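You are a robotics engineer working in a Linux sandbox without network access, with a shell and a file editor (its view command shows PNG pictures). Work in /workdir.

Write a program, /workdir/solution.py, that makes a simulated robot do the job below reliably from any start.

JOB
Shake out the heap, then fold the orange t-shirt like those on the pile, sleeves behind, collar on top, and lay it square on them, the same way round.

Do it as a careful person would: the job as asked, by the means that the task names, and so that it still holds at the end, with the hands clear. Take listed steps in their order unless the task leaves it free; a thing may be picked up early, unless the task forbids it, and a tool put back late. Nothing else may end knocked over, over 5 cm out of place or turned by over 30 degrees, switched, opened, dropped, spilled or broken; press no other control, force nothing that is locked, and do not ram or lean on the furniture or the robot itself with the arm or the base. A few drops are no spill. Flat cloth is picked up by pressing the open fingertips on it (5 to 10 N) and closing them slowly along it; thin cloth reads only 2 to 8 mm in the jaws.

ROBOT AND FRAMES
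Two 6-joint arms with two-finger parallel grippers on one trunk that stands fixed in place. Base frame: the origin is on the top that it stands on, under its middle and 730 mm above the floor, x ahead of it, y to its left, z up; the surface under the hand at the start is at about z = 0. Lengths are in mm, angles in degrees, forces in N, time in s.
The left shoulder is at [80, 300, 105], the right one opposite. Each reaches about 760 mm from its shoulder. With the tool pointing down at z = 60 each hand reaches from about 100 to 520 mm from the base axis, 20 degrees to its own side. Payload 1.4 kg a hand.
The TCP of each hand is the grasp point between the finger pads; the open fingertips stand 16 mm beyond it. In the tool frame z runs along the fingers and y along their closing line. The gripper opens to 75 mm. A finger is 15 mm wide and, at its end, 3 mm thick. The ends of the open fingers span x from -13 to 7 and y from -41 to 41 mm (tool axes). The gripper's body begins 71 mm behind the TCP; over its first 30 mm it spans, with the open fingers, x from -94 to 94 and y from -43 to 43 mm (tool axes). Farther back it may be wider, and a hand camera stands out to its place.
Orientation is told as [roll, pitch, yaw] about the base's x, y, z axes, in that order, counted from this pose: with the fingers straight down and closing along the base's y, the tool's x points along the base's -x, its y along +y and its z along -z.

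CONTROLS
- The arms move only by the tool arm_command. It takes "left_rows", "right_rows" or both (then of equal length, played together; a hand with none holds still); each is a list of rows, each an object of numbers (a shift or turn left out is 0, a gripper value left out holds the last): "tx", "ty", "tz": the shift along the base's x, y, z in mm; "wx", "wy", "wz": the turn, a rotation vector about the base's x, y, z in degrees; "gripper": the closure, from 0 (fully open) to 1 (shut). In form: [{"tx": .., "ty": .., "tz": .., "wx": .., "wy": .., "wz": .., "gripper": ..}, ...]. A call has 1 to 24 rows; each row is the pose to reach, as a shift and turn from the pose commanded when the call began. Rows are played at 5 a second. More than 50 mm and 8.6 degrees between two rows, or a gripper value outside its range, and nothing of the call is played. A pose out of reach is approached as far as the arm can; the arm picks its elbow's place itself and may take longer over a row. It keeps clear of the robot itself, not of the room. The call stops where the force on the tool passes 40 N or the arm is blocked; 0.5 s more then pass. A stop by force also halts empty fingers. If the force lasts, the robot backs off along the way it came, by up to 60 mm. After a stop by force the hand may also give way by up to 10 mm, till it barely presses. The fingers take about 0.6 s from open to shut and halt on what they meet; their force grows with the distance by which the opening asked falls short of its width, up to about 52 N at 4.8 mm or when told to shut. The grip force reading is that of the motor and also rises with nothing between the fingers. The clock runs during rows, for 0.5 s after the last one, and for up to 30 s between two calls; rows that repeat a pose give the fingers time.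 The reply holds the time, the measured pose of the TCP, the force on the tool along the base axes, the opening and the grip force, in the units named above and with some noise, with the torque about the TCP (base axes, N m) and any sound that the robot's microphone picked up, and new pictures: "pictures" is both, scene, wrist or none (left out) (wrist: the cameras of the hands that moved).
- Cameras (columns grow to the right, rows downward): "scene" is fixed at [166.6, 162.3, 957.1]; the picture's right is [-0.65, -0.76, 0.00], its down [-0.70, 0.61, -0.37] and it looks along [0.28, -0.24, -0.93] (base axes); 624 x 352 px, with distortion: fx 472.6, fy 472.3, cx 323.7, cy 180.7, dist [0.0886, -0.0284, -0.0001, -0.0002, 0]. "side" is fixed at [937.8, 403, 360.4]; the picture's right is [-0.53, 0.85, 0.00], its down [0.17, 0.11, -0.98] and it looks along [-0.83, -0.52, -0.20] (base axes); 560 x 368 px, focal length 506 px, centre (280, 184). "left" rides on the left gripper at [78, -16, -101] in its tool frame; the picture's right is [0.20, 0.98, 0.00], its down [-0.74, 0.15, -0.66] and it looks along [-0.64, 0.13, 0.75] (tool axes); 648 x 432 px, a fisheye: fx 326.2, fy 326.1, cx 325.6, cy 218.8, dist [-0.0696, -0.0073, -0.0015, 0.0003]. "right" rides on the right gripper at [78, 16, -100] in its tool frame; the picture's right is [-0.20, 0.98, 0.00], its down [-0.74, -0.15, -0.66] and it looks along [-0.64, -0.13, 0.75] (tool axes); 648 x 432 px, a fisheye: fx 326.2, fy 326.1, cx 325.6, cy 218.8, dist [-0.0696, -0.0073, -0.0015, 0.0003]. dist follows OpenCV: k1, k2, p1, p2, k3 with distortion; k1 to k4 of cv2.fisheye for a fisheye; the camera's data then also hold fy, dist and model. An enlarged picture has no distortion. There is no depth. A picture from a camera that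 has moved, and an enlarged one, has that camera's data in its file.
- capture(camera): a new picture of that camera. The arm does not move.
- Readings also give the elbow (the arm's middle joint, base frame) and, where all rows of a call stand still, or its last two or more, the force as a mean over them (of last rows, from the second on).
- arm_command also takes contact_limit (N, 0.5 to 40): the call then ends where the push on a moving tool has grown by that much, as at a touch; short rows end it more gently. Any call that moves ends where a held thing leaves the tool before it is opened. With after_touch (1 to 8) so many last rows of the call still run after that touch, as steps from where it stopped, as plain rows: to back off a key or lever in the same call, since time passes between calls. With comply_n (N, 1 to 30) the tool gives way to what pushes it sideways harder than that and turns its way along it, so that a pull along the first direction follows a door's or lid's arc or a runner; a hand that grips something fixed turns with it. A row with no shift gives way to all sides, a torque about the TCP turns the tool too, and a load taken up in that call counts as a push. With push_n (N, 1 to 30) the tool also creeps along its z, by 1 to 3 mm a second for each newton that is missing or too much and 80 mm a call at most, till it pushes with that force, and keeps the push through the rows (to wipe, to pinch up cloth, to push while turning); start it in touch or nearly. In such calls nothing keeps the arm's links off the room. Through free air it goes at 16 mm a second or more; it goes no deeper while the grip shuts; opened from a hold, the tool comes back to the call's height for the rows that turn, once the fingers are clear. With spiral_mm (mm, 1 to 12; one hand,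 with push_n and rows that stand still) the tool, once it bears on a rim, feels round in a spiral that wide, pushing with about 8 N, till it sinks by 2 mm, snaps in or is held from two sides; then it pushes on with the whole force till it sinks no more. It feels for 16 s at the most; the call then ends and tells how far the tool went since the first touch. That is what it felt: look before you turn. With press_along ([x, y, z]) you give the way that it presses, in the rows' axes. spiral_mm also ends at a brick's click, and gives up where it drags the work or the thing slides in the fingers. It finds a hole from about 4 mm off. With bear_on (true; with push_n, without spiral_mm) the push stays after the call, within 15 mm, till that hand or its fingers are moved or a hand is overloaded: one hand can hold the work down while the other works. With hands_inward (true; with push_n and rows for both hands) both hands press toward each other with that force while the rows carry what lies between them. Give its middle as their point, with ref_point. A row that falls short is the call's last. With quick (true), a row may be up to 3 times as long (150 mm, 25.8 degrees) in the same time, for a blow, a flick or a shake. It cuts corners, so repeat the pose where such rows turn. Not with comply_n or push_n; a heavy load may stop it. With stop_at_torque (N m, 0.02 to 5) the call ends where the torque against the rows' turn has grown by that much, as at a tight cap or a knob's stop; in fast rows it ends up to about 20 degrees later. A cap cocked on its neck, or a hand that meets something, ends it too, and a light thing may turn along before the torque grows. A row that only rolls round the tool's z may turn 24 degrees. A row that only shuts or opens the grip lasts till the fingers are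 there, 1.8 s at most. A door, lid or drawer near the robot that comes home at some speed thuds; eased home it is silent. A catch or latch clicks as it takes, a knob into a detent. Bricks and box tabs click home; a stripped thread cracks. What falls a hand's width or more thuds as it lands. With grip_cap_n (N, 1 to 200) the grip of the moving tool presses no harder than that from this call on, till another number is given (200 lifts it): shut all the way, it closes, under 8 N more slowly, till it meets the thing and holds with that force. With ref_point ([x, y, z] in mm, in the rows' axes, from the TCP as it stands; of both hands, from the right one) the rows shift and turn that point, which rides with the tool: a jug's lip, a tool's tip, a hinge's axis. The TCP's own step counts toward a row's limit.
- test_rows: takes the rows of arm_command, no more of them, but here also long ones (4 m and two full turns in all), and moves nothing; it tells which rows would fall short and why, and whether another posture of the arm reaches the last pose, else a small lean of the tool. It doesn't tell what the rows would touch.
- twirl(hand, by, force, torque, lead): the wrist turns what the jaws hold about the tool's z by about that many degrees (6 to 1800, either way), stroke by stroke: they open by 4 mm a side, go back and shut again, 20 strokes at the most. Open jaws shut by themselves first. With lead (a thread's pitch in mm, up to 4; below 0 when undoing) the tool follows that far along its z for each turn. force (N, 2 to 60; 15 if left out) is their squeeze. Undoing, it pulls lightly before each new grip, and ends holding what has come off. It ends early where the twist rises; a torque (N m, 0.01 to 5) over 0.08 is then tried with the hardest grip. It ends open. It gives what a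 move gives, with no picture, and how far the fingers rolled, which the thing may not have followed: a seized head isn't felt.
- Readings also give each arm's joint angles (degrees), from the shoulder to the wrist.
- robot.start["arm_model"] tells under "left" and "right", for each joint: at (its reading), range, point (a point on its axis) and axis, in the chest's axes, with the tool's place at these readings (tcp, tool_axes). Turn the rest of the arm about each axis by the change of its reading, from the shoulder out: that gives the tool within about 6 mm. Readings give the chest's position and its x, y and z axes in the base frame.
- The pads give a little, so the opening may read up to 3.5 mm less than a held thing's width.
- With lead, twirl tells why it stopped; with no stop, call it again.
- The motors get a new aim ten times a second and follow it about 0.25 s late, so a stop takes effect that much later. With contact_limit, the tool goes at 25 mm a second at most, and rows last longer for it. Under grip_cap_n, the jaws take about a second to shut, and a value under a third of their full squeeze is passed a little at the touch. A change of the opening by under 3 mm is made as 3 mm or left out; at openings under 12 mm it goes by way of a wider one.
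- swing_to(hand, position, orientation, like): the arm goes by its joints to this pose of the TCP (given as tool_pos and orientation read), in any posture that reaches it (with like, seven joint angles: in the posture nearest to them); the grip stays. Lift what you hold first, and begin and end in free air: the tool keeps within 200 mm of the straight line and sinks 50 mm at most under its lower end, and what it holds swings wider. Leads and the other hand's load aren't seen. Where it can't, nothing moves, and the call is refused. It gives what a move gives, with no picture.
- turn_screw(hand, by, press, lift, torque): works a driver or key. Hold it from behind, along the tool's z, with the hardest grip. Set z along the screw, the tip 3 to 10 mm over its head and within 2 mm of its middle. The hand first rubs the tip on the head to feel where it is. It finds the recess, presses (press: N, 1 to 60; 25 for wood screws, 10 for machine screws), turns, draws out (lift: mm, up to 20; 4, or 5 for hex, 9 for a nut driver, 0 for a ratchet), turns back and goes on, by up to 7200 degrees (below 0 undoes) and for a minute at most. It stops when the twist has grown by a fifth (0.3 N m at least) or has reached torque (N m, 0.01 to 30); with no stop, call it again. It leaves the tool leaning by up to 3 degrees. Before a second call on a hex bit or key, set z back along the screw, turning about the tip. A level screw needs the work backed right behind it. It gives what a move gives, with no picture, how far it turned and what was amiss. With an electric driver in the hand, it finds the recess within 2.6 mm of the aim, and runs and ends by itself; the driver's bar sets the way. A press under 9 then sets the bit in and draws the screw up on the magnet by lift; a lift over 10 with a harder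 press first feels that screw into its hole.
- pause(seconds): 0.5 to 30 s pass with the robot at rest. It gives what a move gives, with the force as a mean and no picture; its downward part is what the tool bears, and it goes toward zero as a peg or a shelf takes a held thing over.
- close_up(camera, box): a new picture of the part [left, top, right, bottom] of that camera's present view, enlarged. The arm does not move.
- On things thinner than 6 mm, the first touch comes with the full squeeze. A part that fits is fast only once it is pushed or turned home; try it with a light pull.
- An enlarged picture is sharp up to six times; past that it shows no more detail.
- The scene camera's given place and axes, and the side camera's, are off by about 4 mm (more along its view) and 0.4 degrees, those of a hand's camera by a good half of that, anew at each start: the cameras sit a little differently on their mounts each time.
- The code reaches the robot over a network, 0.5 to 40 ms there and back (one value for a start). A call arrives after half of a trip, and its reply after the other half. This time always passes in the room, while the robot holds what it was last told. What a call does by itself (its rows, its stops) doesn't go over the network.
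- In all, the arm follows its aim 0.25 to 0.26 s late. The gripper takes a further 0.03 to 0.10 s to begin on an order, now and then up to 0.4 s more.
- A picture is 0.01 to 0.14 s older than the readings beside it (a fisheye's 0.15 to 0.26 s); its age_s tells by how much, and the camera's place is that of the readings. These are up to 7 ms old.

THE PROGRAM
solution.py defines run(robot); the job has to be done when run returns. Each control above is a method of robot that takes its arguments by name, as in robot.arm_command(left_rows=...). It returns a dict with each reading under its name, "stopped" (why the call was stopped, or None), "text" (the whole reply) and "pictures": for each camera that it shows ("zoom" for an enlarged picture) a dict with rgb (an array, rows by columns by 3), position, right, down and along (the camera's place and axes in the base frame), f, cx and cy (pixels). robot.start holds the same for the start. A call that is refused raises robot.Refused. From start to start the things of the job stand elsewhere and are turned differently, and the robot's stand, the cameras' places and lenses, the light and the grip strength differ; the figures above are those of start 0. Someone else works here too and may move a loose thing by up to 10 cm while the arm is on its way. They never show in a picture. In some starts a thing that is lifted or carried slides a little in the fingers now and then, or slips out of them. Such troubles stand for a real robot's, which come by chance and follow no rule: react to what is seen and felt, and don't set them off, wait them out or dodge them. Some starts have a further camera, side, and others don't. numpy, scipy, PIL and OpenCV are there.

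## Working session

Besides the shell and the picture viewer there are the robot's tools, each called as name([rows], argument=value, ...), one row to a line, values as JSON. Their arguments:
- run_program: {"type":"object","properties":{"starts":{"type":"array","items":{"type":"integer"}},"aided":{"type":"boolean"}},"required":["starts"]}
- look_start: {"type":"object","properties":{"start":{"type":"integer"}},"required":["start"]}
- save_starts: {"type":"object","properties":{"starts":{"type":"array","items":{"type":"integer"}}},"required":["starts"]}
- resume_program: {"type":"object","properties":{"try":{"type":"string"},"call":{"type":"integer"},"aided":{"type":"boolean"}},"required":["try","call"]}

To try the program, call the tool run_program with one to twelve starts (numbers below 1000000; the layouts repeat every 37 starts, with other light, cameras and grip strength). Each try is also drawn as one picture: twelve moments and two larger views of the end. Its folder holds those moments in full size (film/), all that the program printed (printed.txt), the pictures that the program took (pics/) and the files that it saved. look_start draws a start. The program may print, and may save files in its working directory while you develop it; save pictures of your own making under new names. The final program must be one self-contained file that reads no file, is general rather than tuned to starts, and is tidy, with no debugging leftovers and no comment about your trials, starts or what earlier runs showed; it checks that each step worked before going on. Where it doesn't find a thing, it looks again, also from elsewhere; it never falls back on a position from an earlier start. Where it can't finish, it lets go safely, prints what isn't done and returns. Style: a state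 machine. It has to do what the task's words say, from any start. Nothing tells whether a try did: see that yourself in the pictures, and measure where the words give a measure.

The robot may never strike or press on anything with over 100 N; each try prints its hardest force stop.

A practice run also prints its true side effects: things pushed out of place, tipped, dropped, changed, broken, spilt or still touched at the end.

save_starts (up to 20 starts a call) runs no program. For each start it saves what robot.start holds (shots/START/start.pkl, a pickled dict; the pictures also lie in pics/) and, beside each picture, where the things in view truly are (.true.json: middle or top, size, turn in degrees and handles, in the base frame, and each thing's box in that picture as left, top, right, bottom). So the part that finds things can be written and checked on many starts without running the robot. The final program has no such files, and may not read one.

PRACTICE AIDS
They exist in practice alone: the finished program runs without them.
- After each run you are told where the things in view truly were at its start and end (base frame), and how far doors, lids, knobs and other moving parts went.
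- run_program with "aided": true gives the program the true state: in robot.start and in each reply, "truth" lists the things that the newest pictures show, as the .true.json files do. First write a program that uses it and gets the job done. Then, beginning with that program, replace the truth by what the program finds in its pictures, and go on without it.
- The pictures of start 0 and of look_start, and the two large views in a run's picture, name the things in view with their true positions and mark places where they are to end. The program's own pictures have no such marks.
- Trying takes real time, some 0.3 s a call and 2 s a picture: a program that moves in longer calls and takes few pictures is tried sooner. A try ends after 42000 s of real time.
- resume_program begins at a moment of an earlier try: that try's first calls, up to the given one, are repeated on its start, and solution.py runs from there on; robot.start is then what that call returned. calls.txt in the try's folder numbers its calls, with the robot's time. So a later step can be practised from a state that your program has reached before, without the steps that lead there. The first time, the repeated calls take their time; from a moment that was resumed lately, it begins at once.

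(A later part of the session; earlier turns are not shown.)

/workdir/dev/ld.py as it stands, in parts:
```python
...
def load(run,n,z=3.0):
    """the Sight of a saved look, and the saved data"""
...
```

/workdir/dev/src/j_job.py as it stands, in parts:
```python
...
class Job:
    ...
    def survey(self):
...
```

```bash
cd /workdir/dev; for f in hook.py trace.py x1.py m0.py gl.py m1.py m2.py s2.py t47.py t48.py t49.py ed.py ld.py; do echo "=== $f"; cat $f; done
```

```text
=== hook.py

# ======== DEV HOOKS
import builtins, pickle, time, traceback, os
LOG = open('log.txt', 'w')
np.set_printoptions(precision=1, suppress=True, linewidth=220, legacy='1.25')
def log(*a): builtins.print(*a, file=LOG, flush=True)
def R0(x): return np.round(np.asarray(x, float)).astype(int).tolist()
class Spy:
    def __init__(s, robot):
        s.r = robot; s.start = robot.start; s.Refused = robot.Refused; s.n = 0; s.t = robot.start['time_s']; s.t0 = time.time(); s.truth = {}; s.note(robot.start)
    def note(s, r):
        for t in r.get('truth', []) or []: s.truth[t['name']] = t
    def __getattr__(s, name):
        def call(**kw):
            if time.time() - s.t0 > CAP + 400: raise Halt('hard cap')
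            r = getattr(s.r, name)(**kw); s.n += 1; s.note(r)
            if name == 'arm_command':
                odd = [l for l in r['text'].split('\n') if not l.startswith(('left_', 'right_', 'chest', 'time_s')) and 'joints allow' not in l and 'stops so far' not in l]
                log('  #%d t=%.1f (+%.1f, %d rows, real %.0f)' % (s.n, r['time_s'], r['time_s'] - s.t, len(kw.get('left_rows') or kw.get('right_rows')), time.time() - s.t0),
                    *['%s %s F%s w%.1f' % (h[0], R0(r[h + '_tool_pos']), R0(r[h + '_contact_force']), r[h + '_width']) for h in HANDS], ('STOPPED %s' % r['stopped']) if r['stopped'] else '', ('ODD %s' % odd) if odd else '')
            s.t = r.get('time_s', s.t)
            return r
        return call
def pack(views): return [(v.hand, cv2.imencode('.jpg', v.rgb[..., ::-1], [1, 97, cv2.IMWRITE_JPEG_SAMPLING_FACTOR, cv2.IMWRITE_JPEG_SAMPLING_FACTOR_444])[1], v.joints) for v in views]
def top(im): return np.ascontiguousarray(np.swapaxes(im, 0, 1)[::-1, ::-1, ::-1]).clip(0, 255).astype('u1')
def errors_of(rig): return {h: a.errors for h, a in rig.arms.items()}
NLOOK = [0]
def save_sight(robot, eyes, sight, tag='', marks=(), lines=()):
    n = NLOOK[0]; NLOOK[0] += 1; t = robot.truth.get('orange t-shirt')
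    log('LOOK', n, tag, 'call', robot.n, 'area %.0f' % sight.area, t and {k: R0(t[k]) if k != 'lies_open' else t[k] for k in ('own_corners', 'neck', 'top_z', 'lies_open') if k in t})
    pickle.dump(dict(views=pack(sight.mosaic.views), outline=sight.outline, truth=dict(robot.truth), errors=errors_of(eyes.rig), colour=eyes.table_colour, tag=tag, call=robot.n), open('look%02d.pkl' % n, 'wb'))
    im = (np.exp(sight.mosaic.tint) * [140, 168, 146] * sight.mosaic.seen[..., None]).clip(0, 255).astype('u1')
    for l in lines: cv2.polylines(im, [(sight.grid.cells(l) * 8).astype('i4')], False, (255, 255, 255), 1, 16, 3)
    for i, m in enumerate(marks): cv2.circle(im, tuple(sight.grid.cells(m).astype(int).tolist()), 4, ((0, 0, 255), (0, 255, 0), (0, 0, 0))[min(i, 2)], -1)
    c = sight.grid.cells((sight.outline.min(0) + sight.outline.max(0)) / 2); im = top(cv2.getRectSubPix(im, (300, 300), tuple(np.round(c) + .5)))
    cv2.putText(im, tag, (3, 294), 0, 0.42, (0, 0, 0), 1, 16); cv2.imwrite('v%02d.jpg' % n, im, [1, 93])
def resumed(robot):
    import zlib, base64
    S = pickle.loads(zlib.decompress(base64.b85decode(STATE)))
    robot.start = dict(robot.start, pictures=S['pictures']); robot.truth = {**S['truth'], **robot.truth}
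    rig = Rig(robot); rig.cameras = {h: Camera(dict(S['pose'], pictures=S['pictures']), h) for h in HANDS}; rig.arms = {h: Arm(h, np.array(e)) for h, e in S['errors'].items()}; eyes = Eyes(rig); eyes.table_colour = {h: np.array(c) for h, c in S['colour'].items()}
    rig.opening = {h: 0.0 if rig.width(h) < 15 else rig.width(h) for h in HANDS}
    table = Table(); table.__dict__.update({k: np.frombuffer(v, 'i2').reshape(table.grid.shape).astype(bool if k == 'bare' else float) for k, v in S['table'].items()})
    return rig, eyes, table, Hands(rig, table)
NSNAP = [0]
def snap(robot, cams=('scene', 'side')):
    for c in cams:
        try: cv2.imwrite('p%02d_%s.jpg' % (NSNAP[0], c), robot.capture(camera=c)['pictures'][c]['rgb'][..., ::-1])
        except Exception: pass
    NSNAP[0] += 1
def att(r, i):
    k = np.nanargmin(np.abs(r.choices[i] - r.postures[i]).sum(1)); return (int(wrap(TWIST[k] - 90, 180)), int(LEAN[k]), int(ROLL[k]))
def brief(plan): return plan and [(h[0], att(r, 2), att(r, -4), round(float(r.cost), 1)) for h, r in plan.items()]
class Halt(Exception): pass
CAP = 600; SPY = [None]
def flush_look(): pass
def run(robot):
    SPY[0] = robot = Spy(robot)
    try: main(robot)
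    except Halt as e: log('HALT', e)
    except Exception: log(traceback.format_exc())
    flush_look()
=== trace.py
# ======== tracing of the real job
TAG = ['']; PEND = []
def flush_look(marks=(), lines=(), tag=''):
    if PEND:
        eyes, s, call, extra = PEND.pop(); n, SPY[0].n = SPY[0].n, call
        save_sight(SPY[0], eyes, s, '%d #%d %s %s' % (NLOOK[0], call, TAG[0], tag), marks, list(lines) + extra); SPY[0].n = n
def wrapped(owner, name):
    def deco(f):
        old = owner[name] if isinstance(owner, dict) else getattr(owner, name)
        def new(*a, **k): return f(old, *a, **k)
        owner.__setitem__(name, new) if isinstance(owner, dict) else setattr(owner, name, new)
    return deco
@wrapped(globals(), 'look_at_shirt')
def _(old, eyes, around, z=3.0, colour=is_orange):
    flush_look(); s = old(eyes, around, z, colour)
    if colour is is_orange: PEND.append((eyes, s, SPY[0].n, []))
    return s
@wrapped(globals(), 'find_pile')
def _(old, *a):
    f = old(*a); p = SPY[0].truth.get('folded blue t-shirt')
    log('PILE', R0(f.origin), round(f.bearing, 1), p and ('truth at', R0(f.local(p['centre'])), round(wrap(p['yaw'] - 90 - f.bearing), 1))); return f
@wrapped(globals(), 'trace_body')
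def _(old, *a):
    b = old(*a); log('BODY', R0(b.frame.origin), round(b.frame.bearing), 'len %.0f k %.1f' % (b.length, b.collar_misfit), R0(b.edges(1)[::2]), R0(b.edges(-1)[::2]))
    if PEND: PEND[0][3].extend(b.frame.place([[0, k], [b.length, k]]) for k in (HALF_STRIP, -HALF_STRIP))
    return b
@wrapped(Hands, 'pinch')
def _(old, self, plan, *a):
    flush_look([o.stroke.way[0] for o in plan.values()]); log('PINCH', brief(plan), [int(np.ravel(r.stroke.slant)[0]) for r in plan.values()]); return old(self, plan, *a)
@wrapped(Hands, 'brush')
def _(old, self, plan, *a):
    flush_look([o.stroke.way[0] for o in plan.values()]); log('BRUSH', brief(plan)); return old(self, plan, *a)
@wrapped(Table, 'chart')
def _(old, self, eyes, views):
    m = old(self, eyes, views); robot = SPY[0]
    pickle.dump(dict(start=dict(robot.start), views=pack(views), truth=dict(robot.truth), errors=errors_of(eyes.rig), colour=eyes.table_colour, table={k: v for k, v in self.__dict__.items() if isinstance(v, np.ndarray)}), open('survey.pkl', 'wb'))
    return m
@wrapped(Mosaic, '__init__')
def _(old, self, eyes, views, *a): self.views = list(views); old(self, eyes, views, *a)
@wrapped(globals(), 'trace_packet')
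def _(old, *a):
    p = old(*a); log('PACKET', R0(p.frame.origin), round(p.frame.bearing, 1), R0([p.length, p.width]), 'short %.0f' % p.shortfall(), 'fill %.2f' % (p.sight.area / p.length / p.width)); return p
@wrapped(globals(), 'inspect_pile')
def _(old, eyes, pile):
    flush_look(); k = old(eyes, pile); PEND.append((eyes, k.sight, SPY[0].n, [pile.place((CORNERS * FOLDED_HALF)[[0, 1, 2, 3, 0]])])); T = SPY[0].truth.get('orange t-shirt')
    log('OVERHANG far,left,near,right', R0(k.overhang), 'b', R0(k.bulges), 'skew %.0f fill %.2f collar %.0f %.1f sh %.0f cr %.2f flaw %.2f' % (k.skew, k.fill, k.collar_aside, k.collar_misfit, k.collar_shortfall, k.creasing, k.flaw()), k.is_folded(), T and T['top_z']); log('NOTE pulls', [(int(k.pull(e)[0]), int(k.pull(e)[1][1])) for e in (0, 1, 3)], R0(k.edges[1, ::2]), R0(k.edges[3, ::-2])); log('LACKS', T and (R0(np.c_[pile.local(np.array(T['own_corners'])), np.array(T['own_corners'])[:, 2]]), R0(pile.local(T['neck'])))); return k
@wrapped(Hands, 'plan_onward')
def _(old, self, ways, across=0.0, **m):
    r = old(self, ways, across, **m)
    if 'wipe' in m: log('LAYDOWN span %.0f' % norm(ways['left'][0] - ways['right'][0]), R0((ways['left'][-1] + ways['right'][-1]) / 2), 'run %.0f' % norm((ways['left'][0] - ways['left'][-1])[:2]), 'pull %.0f' % ((self.rig.lag('left') - self.rig.lag('right'))[:2] @ heading(across + 90.)), bool(r))
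    return r
def traced(name):
    @wrapped(Job, name)
    def _(old, self, *a):
        if not a:
            if time.time() - SPY[0].t0 > CAP: raise Halt('time')
        TAG[0] = name; t0 = time.process_time()
        try: r = old(self, *a)
        except Setback as e: log('SETBACK', name, e); raise
        if not a and r.name.lower() != name: log('STATE', name, '->', r.name, 'call', SPY[0].n, 't %.0f real %.0f cpu %.1f' % (SPY[0].t, time.time() - SPY[0].t0, time.process_time() - t0))
        return r
for _n in 'survey shake_out fold_sides fold_in_half smooth stack square_up turn_face_down spread_by_hem spread_by_tips fetch'.split(): traced(_n)
def main(robot): Job(robot).run()
=== x1.py
CAP = 5800
@wrapped(Job, 'square_up')
def _(old, self):
    r = old(self)
    if r is not State.SQUARE_UP: snap(SPY[0])
    if r is State.SHAKE_OUT and time.time() - SPY[0].t0 > CAP - 2200: raise Halt('checked')
    return r
=== m0.py

def packet_of(j, f):
    j.around = f.ahead(100).place(CORNERS * FOLDED_HALF); j.sight = None
    return trace_packet(j.look(10.0), f)
def widths(k):
    f = k.pile; us = np.array([80, 40, 0, -40, -70]); log('NOTE sides', R0(k.sight.reach(f.turned(90), -us)), R0(k.sight.reach(f.turned(-90), us)))
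def check(robot, j):
    k = inspect_pile(j.eyes, j.pile); widths(k); zoom(robot, at_height(j.pile.origin, 60.)); return k
def brush(robot, j, plan, cuts=(4, 5)):
    H = j.hands; log('BRUSH', brief(plan)); flush_look(); j.sight = None; at = lambda: np.mean([H.tip(h) for h in plan], 0)
    H.rig.travel({**dict.fromkeys(HANDS, PARK), **{h: r.postures[0] for h, r in plan.items()}}, {h: r.stroke.opening for h, r in plan.items()}); H.advance(plan, slice(1, 3), GENTLE)
    for a, b in zip((3, *cuts), (*cuts, -3)):
        H.advance(plan, slice(a, b), CREEP); H.rig.flush(); zoom(robot, at())
    H.advance(plan, slice(-3, None), GENTLE); H.rig.flush()
=== gl.py
def job_of(robot, pile, body=None, around=None):
    rig, eyes, table, hands = resumed(robot); j = Job.__new__(Job); r0 = robot.start
    j.__init__(robot); j.rig, j.eyes, j.table, j.hands = rig, eyes, table, hands
    j.pile = Frame(np.array(pile[:2], float), pile[2])
    if body:
        f = Frame(np.array(body[:2], float), body[2]); j.around = f.place([[0, 100], [0, -100], [420, 100], [420, -100]]); j.body = trace_body(j.look(5.), f); j.tucks = 1
    return j
def end_at(s, f, v, way):
    L = f.local(s.outline); sel = abs(L[:, 1] - v) < 4; return s.outline[sel][(way * L[sel, 0]).argmax()]
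def carry_snap(robot, hands, plan, cuts, pace):
    hands.pinch(plan)
    for a, b in zip([3] + cuts, cuts + [-3]):
        hands.advance(plan, slice(a, b), pace); hands.check_hold(plan); snap(robot, ('side',))
    log('WIDTHS', [hands.rig.width(h) for h in plan]); hands.let_go(plan)
def final(robot, j):
    inspect_pile(j.eyes, j.pile); snap(robot)
=== m1.py

def zoom(robot, xyz, cam="side", half=150):
    P = robot.capture(camera=cam)['pictures'][cam]; d = np.array(xyz) - P['position']; u, v = np.array([d @ P['right'], d @ P['down']]) / (d @ P['along']) * P['f'] + [P['cx'], P['cy']]
    h, w = P['rgb'].shape[:2]; u = int(np.clip(u, half, w - 1 - half)); v = int(np.clip(v, 2 * half // 3, h - 1 - 2 * half // 3))
    cv2.imwrite('p%02d_z.jpg' % NSNAP[0], robot.close_up(camera=cam, box=[u - half, v - 2 * half // 3, u + half, v + 2 * half // 3])['pictures']['zoom']['rgb'][..., ::-1]); NSNAP[0] += 1
def film(robot, j, plan, cuts, pace, pause=None):
    H = j.hands; j.sight = None; H.pinch(plan); at = lambda: np.mean([H.tip(h) for h in plan], 0) * [1, 1, .7]; zoom(robot, at())
    for a, b in zip([3] + cuts, cuts + [-3]):
        H.advance(plan, slice(a, b), pace)
        if b == pause: H.rig.stay(3)
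        H.check_hold(plan); zoom(robot, at())
    log('WIDTHS', [H.rig.width(h) for h in plan]); H.let_go(plan); zoom(robot, at() * [1, 1, .3])
=== m2.py
def main(robot):
    if robot.start['time_s'] < 1: return Job(robot).run()
    j = job_of(robot, (432, 170, 18.4))
    for i in range(4):
        r = j.square_up(); log('NOTE', r.name, j.relays); zoom(robot, at_height(j.pile.origin, 60.))
        if r is not State.SQUARE_UP: break
    else: check(robot, j)
=== s2.py
"""s2.py RUNNO [starts]: short story of each try"""
import sys,glob,re
for d in sorted(glob.glob(f'/workdir/runs/{sys.argv[1]}*'),key=lambda d:int(re.search(r'start(\d+)',d)[1])):
    s=re.search(r'start(\d+)',d)[1]
    if sys.argv[2:] and s not in sys.argv[2:]: continue
    out=f'== {s} ({int(s)%37}) '; n=0; pk=''
    for l in open(d+'/log.txt'):
        l=l.strip()
        if l.startswith('PINCH'): n+=1
        elif m:=re.match(r'STATE (\w+) -> (\w+) call (\d+) t (\d+) real (\d+)',l):
            if m[2] not in('SMOOTH','STACK') and m[1]!='survey': out+=f'{n}p {m[2]}#{m[3]}/{m[5]} '
            n=0
            if m[1]=='stack': out+=pk+' '
        elif l.startswith('PACKET'): pk=l[7:].replace(', ',',')
        elif l.startswith('OVERH'): out+='\n    '+l[29:].replace(', ',',')+' '
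        elif l.startswith(('SETB','HALT','Trace')) or 'Error' in l: out+='{'+l[:60]+'} '
    print(out)
=== t47.py
exec(open('/workdir/dev/t41.py').read().split("if __name__=='__main__':\n  ims")[0])
ims=[]
def crease(k):
    s=k.sight; m=s.mosaic; u=k.pile.local(s.grid.points)[...,0]; near=-114-k.overhang[2]
    zone=(s.depth>14)&(u>near+62)&(depth_in(s.printed(),2.)<-8); out=[]
    for t,d in zip(m.tints,m.details):
        z=zone&(d>0)&(depth_in(is_orange(t-[.04,0,0]),2.)>8)
        if z.sum()<.6*zone.sum(): continue
        g=cv2.GaussianBlur(t[...,0].astype('f4'),(0,0),1.); b=cv2.morphologyEx(g,cv2.MORPH_BLACKHAT,disc(7)); out.append(np.percentile(b[z],99))
    return R0(np.array(out)*100)
cnt={}
for run,n,pile,top_z in landings(sys.argv[1:]):
    cnt[run]=cnt.get(run,0)+1
    if run[:3] in('075','080') and cnt[run]>1: continue
    k,D=stacked(run,n,pile); m=k.sight.mosaic; i=m.details[:,k.sight.mask].mean(1).argmax()
    ims.append(label(upright_pic(m.tints[i],m.grid,pile,135),f'{run[:3]}_{run[9:]} {n} z{top_z} f%.2f'%k.flaw(),f'{R0(k.overhang)} b{R0(k.bulges)}'.replace(' ',''),'cr %.2f fill %.2f'%(k.creasing,k.fill)))
sheet(ims,6)
=== t48.py
__name__='x'; exec(open('/workdir/dev/t6.py').read()); __name__='__main__'
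class K:
    lacks=Stacked.lacks
def one(s):
    H,pile,l,f=setup(s); P=fake_packet(f); t=time.time()
    st=plan_ferry(H,P,pile); sl=None if st else plan_slide(H,P,pile,plan_ferry); out=[]
    for e in ([114,60,114,60],[114,85,114,85]):
        k=K(); k.pile=pile; k.edges=np.array(e,float); out.append([b(plan_relay(H,k,i)) for i in (0,1,3)])
    S=sl and next(iter(sl.values())).stroke
    print(s,R0(pile.origin),int(pile.bearing),R0(P.frame.ahead(110).origin),int(P.frame.bearing),b(st),'slide',b(sl),S and (R0(S.way[-1]-S.way[0]),S.across[-1]-S.across[0]),out,'%.0fs'%(time.time()-t),flush=True)
each(one)
=== t49.py
exec(open('/workdir/dev/t41.py').read().split("if __name__=='__main__':\n  ims")[0])
H=hands_of('075_start148')
for run,n,pile,z in landings(sys.argv[1:]):
    k,D=stacked(run,n,pile); print(run,n,z,'%.2f'%k.flaw(),[(int(k.pull(e)[0]),int(k.pull(e)[1][1])) for e in (0,1,3)],int(k.collar_aside),int(k.collar_shortfall),R0(k.bulges),bool(plan_relay(H,k,1)))
=== ed.py
def edit(p,*pairs):
    p='/workdir/dev/'+p; s=open(p).read()
    for a,b in pairs:
        assert a in s,(p,a); s=s.replace(a,b)
    open(p,'w').write(s)
def cut(p,a,b,new):
    p='/workdir/dev/'+p; s=open(p).read(); i=s.index(a); j=s.index(b,i) if b else len(s); open(p,'w').write(s[:i]+new+s[j:])
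def cut(path, a, b, new):
    s = open(path).read(); i = s.index(a); j = s.index(b, i) if b else len(s); open(path, 'w').write(s[:i] + new + s[j:])
=== ld.py
import glob,pickle,sys,time,json
sys.path.insert(0,'/workdir/dev')
exec(compile(''.join(open(f).read() for f in sorted(glob.glob('/workdir/dev/src/*.py'))),'src','exec'))
from fake import Fake
from mk import mont
np.set_printoptions(precision=1,suppress=True,linewidth=200)
def R0(x): return np.round(np.asarray(x, float)).astype(int).tolist()
def unpack(vs): return [View(h,cv2.imdecode(b,1)[...,::-1].copy(),j) for h,b,j in vs]
def rig_of(start):
    f=Fake(globals()); f.start=start; return Rig(f)
def top(im): return np.ascontiguousarray(np.swapaxes(im,0,1)[::-1,::-1,::-1]).clip(0,255).astype('u1')
def rect(t): return np.array(t['centre'][:2])+np.array([[1,1],[1,-1],[-1,-1],[-1,1]])*t['size'][:2]/2@turn(2,t['yaw'])[:2,:2].T
def truth0(s):
    T={}
    for f in glob.glob(f'/workdir/shots/{s%37}/pics/*.true.json'):
        for t in json.load(open(f))['things']: T[t['name']]=t
    return T
def show(tint): return top(np.exp(tint)*[140,168,146])
_S={}
def load(run,n,z=3.0):
    """the Sight of a saved look, and the saved data"""
    import os
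    D=pickle.load(open(f'/workdir/runs/{run}/look{n:02d}.pkl','rb'))
    if run not in _S:
        f=f'/workdir/runs/{run}/survey.pkl'
        S=pickle.load(open(f if os.path.exists(f) else glob.glob('/workdir/runs/*_start'+run.split('start')[1].split('_')[0]+'/survey.pkl')[-1],'rb')); _S[run]=rig_of(S['start'])
    rig=_S[run]; rig.arms={h:Arm(h,e) for h,e in D['errors'].items()}
    eyes=Eyes.__new__(Eyes); eyes.rig=rig; eyes.table_colour=D['colour']; D['eyes']=eyes
    m=Mosaic(eyes,unpack(D['views']),Grid(D['outline'],150.,2.),z); return Sight(m,m.mask(is_orange)),D
def hands_of(run):
    S=pickle.load(open(f'/workdir/runs/{run}/survey.pkl','rb'))
    rig=rig_of(S['start']); rig.arms={h:Arm(h,e) for h,e in S['errors'].items()}; tb=Table(); eyes=Eyes.__new__(Eyes); eyes.rig=rig; eyes.table_colour=S['colour']; tb.chart(eyes,unpack(S['views'])); return Hands(rig,tb)
def att(r, i):
    k = np.nanargmin(np.abs(r.choices[i] - r.postures[i]).sum(1)); return (int(wrap(TWIST[k] - 90, 180)), int(LEAN[k]), int(ROLL[k]))
def brief(plan): return plan and [(h[0], att(r, 2), att(r, -4), round(float(r.cost), 1)) for h, r in plan.items()]
def fake_sight(poly):
    class M: pass
    m=M(); m.grid=Grid(poly,150.,2.); m.seen=np.ones(m.grid.shape,bool); return Sight(m,m.grid.fill(poly))
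def fake_body(f,half=150.):
    H=np.array([[0,150],[245,150],[225,195],[320,235],[375,150],[415,55],[402,0]],float); H[:,1]=np.minimum(H[:,1],half) if half<150 else H[:,1]
    return Body(fake_sight(f.place(np.vstack([H,H[::-1]*[1,-1]]))),f,402.,1.)
def fake_packet(f):
    g=Frame(f.place([208,0]),f.bearing); return Packet(fake_sight(g.place([[0,92],[0,-92],[204,-90],[204,90]])),g,204.,184.)
```

```bash
cd /workdir/dev; python3 s2.py 089; cat t6.py; cat t41.py; cat t44.py; cat r.sh; cat mk.py
```

```text
== 186 (1) 5p FOLD_SIDES#177/2196 4p FOLD_IN_HALF#222/2723 1p SQUARE_UP#257/3660 [430,-226] 194.0 [219,189] short -2 fill 0.91 
    [-8,1,1,7] b [2,2,8,6] skew -3 fill 0.89 collar -4 3.0 sh -4 cr 0.10 flaw 0.55 True 95.0 0p DONE#267/3676 
== 189 (4) 8p FOLD_SIDES#219/3394 4p FOLD_IN_HALF#266/3908 1p SQUARE_UP#298/4653 [365,174] 160.7 [242,194] short 7 fill 0.92 
    [-1,-6,12,-17] b [5,3,7,14] skew -1 fill 0.75 collar 7 6.0 sh 26 cr 0.13 flaw 1.26 True 130.0 
    [1,-20,9,13] b [4,2,8,4] skew -1 fill 0.80 collar -6 3.0 sh 17 cr 0.46 flaw 1.93 True 99.0 
    [-3,6,-7,7] b [2,2,3,8] skew -3 fill 0.83 collar 18 4.9 sh 36 cr 0.19 flaw 1.45 True 98.0 
    [5,-1,-6,12] b [3,3,4,11] skew -3 fill 0.81 collar 11 5.1 sh 19 cr 0.32 flaw 1.35 True 97.0 
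    [-1,14,-3,10] b [2,8,7,12] skew -4 fill 0.80 collar 22 5.3 sh 24 cr 0.20 flaw 0.99 True 94.0 
    [5,-10,12,29] b [3,9,7,2] skew 0 fill 0.86 collar 1 2.4 sh 1 cr 0.12 flaw 1.18 True 89.0 
    [-5,15,10,17] b [4,3,7,4] skew -1 fill 0.85 collar 24 3.1 sh 7 cr 0.22 flaw 1.31 True 94.0 6p SHAKE_OUT#391/5797 {HALT checked} 
== 191 (6) 4p FOLD_SIDES#152/1634 4p FOLD_IN_HALF#200/2142 1p SQUARE_UP#235/3049 [410,-189] 212.5 [234,200] short -2 fill 0.93 
    [-22,-9,23,16] b [9,6,3,17] skew 3 fill 0.68 collar -9 5.0 sh 142 cr 0.20 flaw 5.68 False 122.0 0p SHAKE_OUT#244/3063 7p FOLD_SIDES#364/5018 4p FOLD_IN_HALF#409/5341 1p SQUARE_UP#446/5864 [428,-180] 216.4 [244,197] short -3 fill 0.91 {HALT time} 
== 192 (7) 7p FOLD_SIDES#209/2890 4p FOLD_IN_HALF#250/3482 0p SHAKE_OUT#262/3741 [366,-189] 195.8 [192,180] short 142 fill 0.72 {HALT time} 
== 195 (10) 2p FOLD_SIDES#124/1073 4p FOLD_IN_HALF#173/1612 1p SQUARE_UP#207/2387 [441,-273] 221.6 [242,190] short -10 fill 0.91 
    [-8,-5,9,11] b [4,14,8,2] skew -1 fill 0.83 collar -17 5.6 sh -5 cr 0.15 flaw 0.91 True 106.0 
    [8,-15,1,14] b [3,4,9,1] skew -0 fill 0.86 collar -14 3.7 sh -12 cr 0.21 flaw 0.89 True 107.0 
    [3,24,5,-10] b [7,11,9,3] skew 3 fill 0.83 collar -13 3.5 sh -7 cr 0.15 flaw 0.95 True 93.0 
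    [0,17,1,10] b [3,11,14,3] skew 7 fill 0.80 collar -25 2.6 sh 3 cr 0.15 flaw 1.09 True 98.0 
    [10,17,-3,4] b [1,7,12,1] skew 8 fill 0.81 collar -19 3.3 sh -13 cr 0.15 flaw 0.95 True 95.0 
    [8,15,-6,15] b [1,9,13,3] skew 5 fill 0.82 collar -27 2.9 sh -10 cr 0.15 flaw 1.18 True 97.0 
    [3,32,0,-2] b [2,10,12,2] skew 8 fill 0.77 collar -22 2.7 sh 4 cr 0.16 flaw 1.28 True 100.0 6p SHAKE_OUT#308/4224 {HALT checked} 
== 202 (17) 3p FOLD_SIDES#145/1535 4p FOLD_IN_HALF#189/2006 1p SQUARE_UP#225/2961 [426,-139] 205.1 [240,181] short -4 fill 0.94 
    [-2,-20,20,-9] b [8,4,4,17] skew -2 fill 0.78 collar -1 6.5 sh 9 cr 0.67 flaw 2.79 True 114.0 
    [2,-21,20,15] b [7,10,7,4] skew 4 fill 0.77 collar -9 4.2 sh -1 cr 0.48 flaw 2.01 True 102.0 
    [4,-3,1,9] b [8,6,8,9] skew 5 fill 0.76 collar 15 2.6 sh 24 cr 0.37 flaw 1.52 True 106.0 
    [8,-21,2,22] b [5,8,15,6] skew 4 fill 0.74 collar -8 2.8 sh 19 cr 0.48 flaw 1.99 True 99.0 
    [7,1,-7,18] b [4,3,15,6] skew 6 fill 0.76 collar 8 1.4 sh 30 cr 0.25 flaw 1.21 True 103.0 
    [4,8,7,13] b [3,1,11,11] skew 3 fill 0.76 collar 15 1.9 sh 22 cr 0.22 flaw 1.21 True 109.0 
    [8,-7,-3,18] b [2,4,14,4] skew 5 fill 0.79 collar -3 3.2 sh 32 cr 0.14 flaw 1.26 True 102.0 6p SHAKE_OUT#319/4602 {HALT checked} 
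== 203 (18) 4p FOLD_SIDES#156/1898 4p FOLD_IN_HALF#201/2470 1p SQUARE_UP#237/3381 [366,-162] 194.8 [213,181] short -10 fill 0.85 
    [0,11,-5,-4] b [3,5,10,12] skew -2 fill 0.84 collar 16 1.8 sh -4 cr 0.36 flaw 1.50 True 94.0 
    [-2,-2,3,9] b [4,5,9,5] skew -3 fill 0.87 collar 11 2.0 sh -12 cr 0.17 flaw 0.71 True 92.0 1p DONE#261/3709 
== 205 (20) 8p FOLD_SIDES#220/3304 4p FOLD_IN_HALF#264/3824 1p SQUARE_UP#300/4531 [405,-220] 183.0 [226,191] short 2 fill 0.90 
    [0,17,0,5] b [1,6,15,2] skew 2 fill 0.84 collar 11 1.9 sh 2 cr 0.23 flaw 0.97 True 91.0 
    [13,21,-17,-1] b [1,9,6,1] skew -1 fill 0.86 collar 7 3.0 sh -5 cr 0.15 flaw 0.84 True 90.0 
    [9,19,-11,4] b [2,9,9,2] skew -2 fill 0.85 collar 4 2.5 sh -0 cr 0.18 flaw 0.91 True 90.0 2p DONE#337/4928 
== 210 (25) 4p FOLD_SIDES#150/1876 4p FOLD_IN_HALF#194/2400 1p SQUARE_UP#227/3256 [360,144] 142.6 [230,178] short 3 fill 0.93 
    [10,3,9,-22] b [6,18,10,4] skew 2 fill 0.78 collar 8 6.0 sh 21 cr 0.14 flaw 1.20 True 111.0 
    [8,-2,-2,-3] b [4,19,9,5] skew 5 fill 0.75 collar 4 4.9 sh 37 cr 0.12 flaw 1.48 True 105.0 {SETBACK square_up a move ended early: out of reach} 
    [10,-3,-2,-2] b [5,20,8,4] skew 6 fill 0.75 collar 4 4.8 sh 34 cr 0.10 flaw 1.36 True 105.0 
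    [-5,25,10,-21] b [3,7,8,6] skew 6 fill 0.81 collar 19 4.0 sh 23 cr 0.13 flaw 0.99 True 98.0 
    [0,15,6,15] b [2,12,13,3] skew 7 fill 0.76 collar 3 3.8 sh 43 cr 0.09 flaw 1.71 True 95.0 
    [17,7,-9,11] b [2,2,10,3] skew 2 fill 0.84 collar 19 3.2 sh 9 cr 0.11 flaw 0.78 True 91.0 5p DONE#300/4503 
== 215 (30) 5p FOLD_SIDES#169/2356 4p FOLD_IN_HALF#212/2931 1p SQUARE_UP#244/4072 [387,76] 134.8 [235,186] short 6 fill 0.86 
    [-5,-1,14,-19] b [2,14,3,4] skew 3 fill 0.78 collar 3 8.4 sh 9 cr 0.25 flaw 1.12 True 111.0 
    [-1,-26,6,17] b [3,5,4,3] skew 11 fill 0.80 collar -0 3.6 sh 4 cr 0.35 flaw 1.44 True 103.0 {SETBACK square_up the arms find no free way} 
    [-1,-27,6,17] b [2,5,6,2] skew 11 fill 0.80 collar -0 3.8 sh 6 cr 0.35 flaw 1.46 True 103.0 {SETBACK square_up a move ended early: out of reach} 
    [-1,-28,6,17] b [2,5,6,3] skew 10 fill 0.79 collar -1 3.8 sh 4 cr 0.49 flaw 2.03 True 103.0 {SETBACK square_up the arms find no free way} 
    [-1,-27,7,17] b [3,4,5,2] skew 11 fill 0.79 collar -0 3.7 sh 5 cr 0.48 flaw 1.99 True 103.0 {SETBACK square_up the arms find no free way} 
    [-1,-26,6,16] b [2,6,5,3] skew 11 fill 0.79 collar -1 3.6 sh 5 cr 0.47 flaw 1.96 True 103.0 {SETBACK square_up the arms find no free way} 
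    [-1,-27,3,16] b [2,5,4,2] skew 10 fill 0.80 collar 0 3.6 sh 7 cr 0.47 flaw 1.94 True 103.0 6p SHAKE_OUT#335/4577 {HALT checked} 
== 217 (32) 5p FOLD_SIDES#173/2248 4p FOLD_IN_HALF#219/2977 0p SHAKE_OUT#219/2977 7p FOLD_SIDES#335/5161 {SETBACK fold_sides a hand is empty} 5p FOLD_IN_HALF#392/5592 {HALT time} 
== 218 (33) 5p FOLD_SIDES#167/2097 4p FOLD_IN_HALF#214/2677 1p SQUARE_UP#248/3538 [429,-234] 216.0 [241,208] short 0 fill 0.91 
    [-15,8,18,22] b [8,2,9,2] skew -1 fill 0.85 collar -2 4.4 sh -2 cr 0.15 flaw 1.21 True 109.0 
    [-4,8,9,22] b [4,4,7,5] skew 2 fill 0.84 collar 4 4.1 sh -4 cr 0.13 flaw 1.20 True 98.0 
    [4,16,2,19] b [3,6,7,4] skew 2 fill 0.83 collar 5 5.7 sh -11 cr 0.14 flaw 1.42 True 105.0 
    [2,20,0,14] b [3,3,5,3] skew 2 fill 0.86 collar 10 4.3 sh -8 cr 0.12 flaw 1.35 True 94.0 3p SHAKE_OUT#304/4426 {HALT checked} 
exec(open('/workdir/dev/ld.py').read())
def survey_of(s): return sorted(glob.glob(f'/workdir/runs/0[1-9]*_start{s}/survey.pkl'))[-1].split('/')[-2]
def pile_of(run): b=pickle.load(open(f'/workdir/runs/{run}/survey.pkl','rb'))['truth']['folded blue t-shirt']; return Frame(np.array(b['centre'][:2]),wrap(b['yaw']-88.7))
def fake_packet(f): g=f.ahead(240).turned(180); return Packet(fake_sight(g.place([[0,96],[0,-96],[225,-88],[225,88]])),g,225.,192.,np.array([94.,94.]))
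b=lambda p: p and ' '.join(f'{h}{a[:2]}{e}{c:.0f}'.replace(' ','') for h,a,e,c in sorted(brief(p)))
def setup(s):
    r=survey_of(s); H=hands_of(r); l=next(find_lanes(H.table,283.,FLAT_SHAPE)); return H,pile_of(r),l,Frame(l.end-35*heading(l.bearing),l.bearing)
def one(s):
    H,pile,l,f=setup(s); B=fake_body(f); c=lambda p:p and int(cost_of(p)); P=fake_packet(f)
    d=plan_double(H,fake_body(f,86.)); st=plan_carry(H,P,pile) or plan_ferry(H,P,pile)
    print(s,R0(l.end),int(l.bearing),int(l.run),d and R0(f.local(d['left'].stroke.way[0])),b(d),'|',b(st),st and [int(np.max(r.stroke.slant)) for h,r in sorted(st.items())],'brush',b(plan_brush(H,P,22.)),'in',int(H.table.grid.sample(H.table.inland,B.sight.outline).min()),'cl',int(H.table.grid.sample(H.table.clearance,B.sight.outline).min()),flush=True)
def each(one):
    import multiprocessing as mp
    with mp.Pool(2) as p: p.map(one,[int(a) for a in sys.argv[1:]] or range(37),1)
if __name__=='__main__': each(one)
exec(open('/workdir/dev/t40.py').read().split("if __name__")[0])
def landings(nos):
    for no in nos:
        for d in sorted(glob.glob(f'/workdir/runs/{no}*'),key=lambda d:int(re.search(r'start(\d+)',d)[1])):
            if not os.path.exists(d+'/log.txt'): continue
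            pile=Frame(np.array([432.,170.]),18.4) if "148" in d else Frame(np.array([474.,202.]),-23.); over=None
            for l in open(d+'/log.txt'):
                if m:=re.match(r'PILE \[(-?\d+), (-?\d+)\] (\S+)',l): pile=Frame(np.array([float(m[1]),float(m[2])]),float(m[3]))
                if l.startswith('OVERH'): over=l
                if over and (m:=re.match(r'LOOK (\d+)',l)): yield d.split('/')[-1],int(m[1]),pile,over.split()[-1]; over=None
def stacked(run,n,pile):
    s,D=load(run,n,58.); e=D['eyes']; V=iter(unpack(D['views'])); e.look_down=lambda *a:next(V); return inspect_pile(e,pile),D
def upright_pic(tint,grid,pile,half=150):
    g=Grid([0.,0.],half,1.); c=grid.cells(pile.place(g.points)).astype('f4'); return show(cv2.remap(tint.astype('f4'),c[...,0],c[...,1],cv2.INTER_CUBIC))
def sheet(ims,cols):
    ims=ims+[0*ims[0]]*(-len(ims)%cols); cv2.imwrite('/workdir/dev/m.png',np.vstack([np.hstack(ims[i:i+cols]) for i in range(0,len(ims),cols)]))
def label(im,*t):
    for i,x in enumerate(t): cv2.putText(im,x,(2,12+13*i),0,.42,(0,0,0),3,16); cv2.putText(im,x,(2,12+13*i),0,.42,(255,255,255),1,16)
    return im
if __name__=='__main__':
  ims=[]; seen=set()
  for run,n,pile,top_z in landings(sys.argv[1:]):
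    if run in seen: continue
    seen.add(run); k,D=stacked(run,n,pile); m=k.sight.mosaic; i=m.details[:,k.sight.mask].mean(1).argmax()
    ims.append(label(upright_pic(m.tints[i],m.grid,pile,135),f'{run} {n} z{top_z}','flaw %.2f'%k.flaw()))
  sheet(ims,6)
exec(open('/workdir/dev/t41.py').read().split("if __name__=='__main__':\n  ims")[0])
ims=[]
for run in sys.argv[1:]:
    S=pickle.load(open(f'/workdir/runs/{run}/survey.pkl','rb')); s,D=load(run,0,3.); e=D['eyes']
    m=Mosaic(e,unpack(S['views']),Grid([[-420,-780],[700,780]],0,3.),0.)
    ims.append(label(show(m.tint*1)*top(m.seen[...,None]*np.ones(3)),run))
sheet(ims,3)
# r.sh [cols width]: log and pictures of the last run
d=$(ls -d runs/* | tail -1); date; echo $d; cut -c1-220 $d/log.txt | grep -Ev "^  #|^LOOK|^LACKS" ; grep -E "STOPPED|ODD" $d/log.txt | cut -c1-300; python3 dev/mk.py ${1:-4} ${2:-420} $d/*.jpg
import sys,glob,cv2,numpy as np
def mont(files,cols,w,out='dev/m.png',label=True):
    ims=[]
    for f in files:
        im=cv2.imread(f) if isinstance(f,str) else f
        im=cv2.resize(im,(w,int(im.shape[0]*w/im.shape[1])),interpolation=cv2.INTER_AREA)
        if isinstance(f,str) and label:
            t=f.replace('runs/','').replace('pics/','').replace('.png','').replace('.jpg','').replace('start','s')
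            cv2.putText(im,t,(3,12),0,0.42,(0,0,0),3);cv2.putText(im,t,(3,12),0,0.42,(0,255,255),1)
        ims.append(im)
    rows=[]; cols=min(cols,len(ims))
    for i in range(0,len(ims),cols):
        g=ims[i:i+cols];h=max(x.shape[0] for x in g)
        g=[np.pad(x,((0,h-x.shape[0]),(0,0),(0,0))) for x in g]
        while len(g)<cols:g.append(np.zeros_like(g[0]))
        rows.append(np.hstack(g))
    cv2.imwrite(out,np.vstack(rows))
if __name__=='__main__':
    mont(sys.argv[3:],int(sys.argv[1]),int(sys.argv[2]))
```

```bash
cd /workdir/dev; python3 t44.py 089_start189 089_start191 089_start202 089_start210 089_start215 089_start217; cp m.png m0.png; grep -h PILE ../runs/089_start{189,191,202,210,215,217}/log.txt | uniq | head -20; python3 - <<'E'
import pickle
S=pickle.load(open('/workdir/runs/089_start189/survey.pkl','rb'))
for k,v in S['truth'].items(): print(k,{a:b for a,b in v.items() if a!='box'})
E
```

```text
PILE [-116, 261] 92.1 ('truth at', [-2, 2], -0.1)
PILE [-118, 261] 92.7 ('truth at', [-2, 0], -0.7)
PILE [122, -527] 172.0 ('truth at', [-4, 5], -0.0)
PILE [120, -528] 172.0 ('truth at', [-6, 4], 0.0)
PILE [121, -529] 172.7 ('truth at', [-5, 4], -0.7)
PILE [196, -554] 178.7 ('truth at', [-4, 1], 0.3)
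PILE [197, -555] 178.8 ('truth at', [-3, 0], 0.2)
PILE [-151, 179] 147.7 ('truth at', [-2, -2], -0.7)
PILE [-153, 180] 147.8 ('truth at', [-4, -3], -0.8)
PILE [-173, 157] 139.1 ('truth at', [-2, -4], -1.1)
PILE [-173, 157] 139.4 ('truth at', [-1, -4], -1.4)
PILE [-64, 479] 57.8 ('truth at', [-1, -1], -0.8)
orange t-shirt {'name': 'orange t-shirt', 'centre': [255.0, 156.0, 32.0], 'corners': [[247.0, 58.0, 35.0], [366.0, 175.0, 30.0], [256.0, 275.0, 12.0], [158.0, 139.0, 13.0]], 'top_z': 102.0, 'own_corners': [[212.0, 168.0, 2.0], [274.0, 172.0, 1.0], [353.0, 175.0, 1.0], [231.0, 95.0, 1.0]], 'lies_open': 0.19, 'neck': [286.0, 172.0, 51.0]}
small wash basket {'name': 'small wash basket', 'centre': [625.0, -77.0, 33.0], 'size': [260.0, 280.0, 66.0], 'yaw': 165.0, 'tilt': 0, 'foot_top_z': [0.0, 66.0]}
folded blue t-shirt {'name': 'folded blue t-shirt', 'centre': [-118.0, 259.0, 39.0], 'size': [189.0, 229.0, 21.0], 'yaw': -178.0, 'tilt': 0, 'foot_top_z': [29.0, 50.0]}
folded white t-shirt {'name': 'folded white t-shirt', 'centre': [-126.0, 260.0, 18.0], 'size': [189.0, 229.0, 21.0], 'yaw': 179.0, 'tilt': 0, 'foot_top_z': [6.0, 30.0]}
linen board {'name': 'linen board', 'centre': [-123.0, 260.0, 4.0], 'size': [230.0, 270.0, 8.0], 'yaw': -179.0, 'tilt': 0, 'foot_top_z': [0.0, 8.0]}
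```

View /workdir/dev/m0.png

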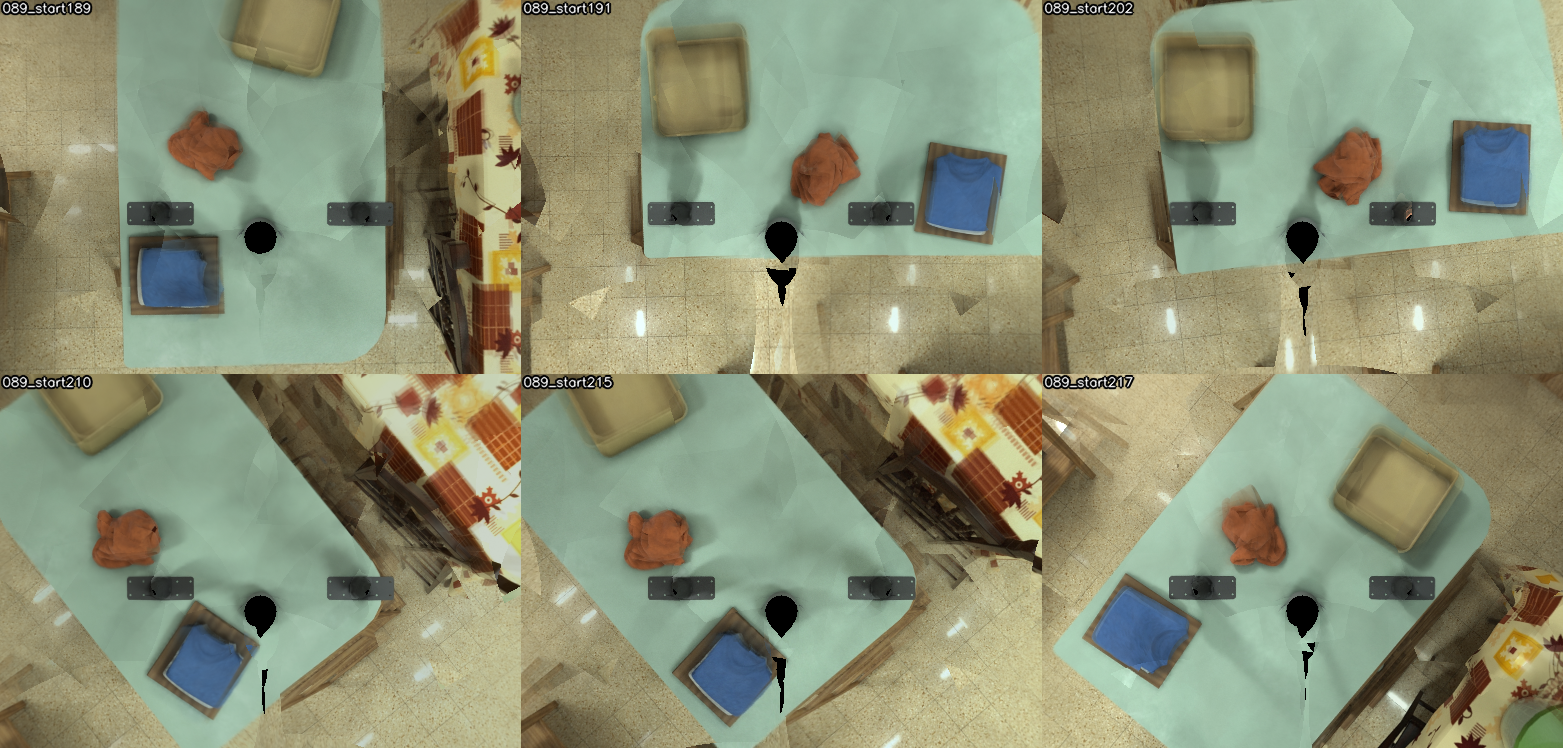

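```bash
cd /workdir/dev; python3 t47.py 087 088 089_start189 089_start202 089_start210; python3 -c "
import cv2; im=cv2.imread('m.png'); print(im.shape)"; grep -E "OVERH|NOTE" ../runs/088*/log.txt | cut -c1-160
```

```text
(1355, 1626, 3)
OVERHANG far,left,near,right [18, -17, -11, 10] b [3, 2, 7, 17] skew -5 fill 0.73 collar 9 9.1 sh -1 cr 0.16 flaw 1.36 True 113.0
NOTE SQUARE_UP [3]
OVERHANG far,left,near,right [16, -26, -8, 31] b [3, 1, 10, 18] skew -6 fill 0.75 collar 1 5.4 sh 17 cr 0.23 flaw 1.26 True 102.0
NOTE SQUARE_UP [3, 1]
OVERHANG far,left,near,right [8, 11, -1, 18] b [2, 13, 8, 18] skew -9 fill 0.73 collar 4 3.5 sh 22 cr 0.14 flaw 1.35 True 102.0
NOTE SQUARE_UP [3, 1, 3]
OVERHANG far,left,near,right [11, -9, 3, 43] b [1, 7, 11, 24] skew -5 fill 0.76 collar -13 3.3 sh 3 cr 0.13 flaw 1.72 True 98.0
NOTE SQUARE_UP [3, 1, 3, 1]
OVERHANG far,left,near,right [9, 23, 5, 27] b [1, 8, 8, 20] skew -6 fill 0.77 collar -6 2.8 sh 5 cr 0.11 flaw 2.01 False 100.0
NOTE sides [76, 89, 103, 116, 115] [119, 108, 99, 97, 98]
```

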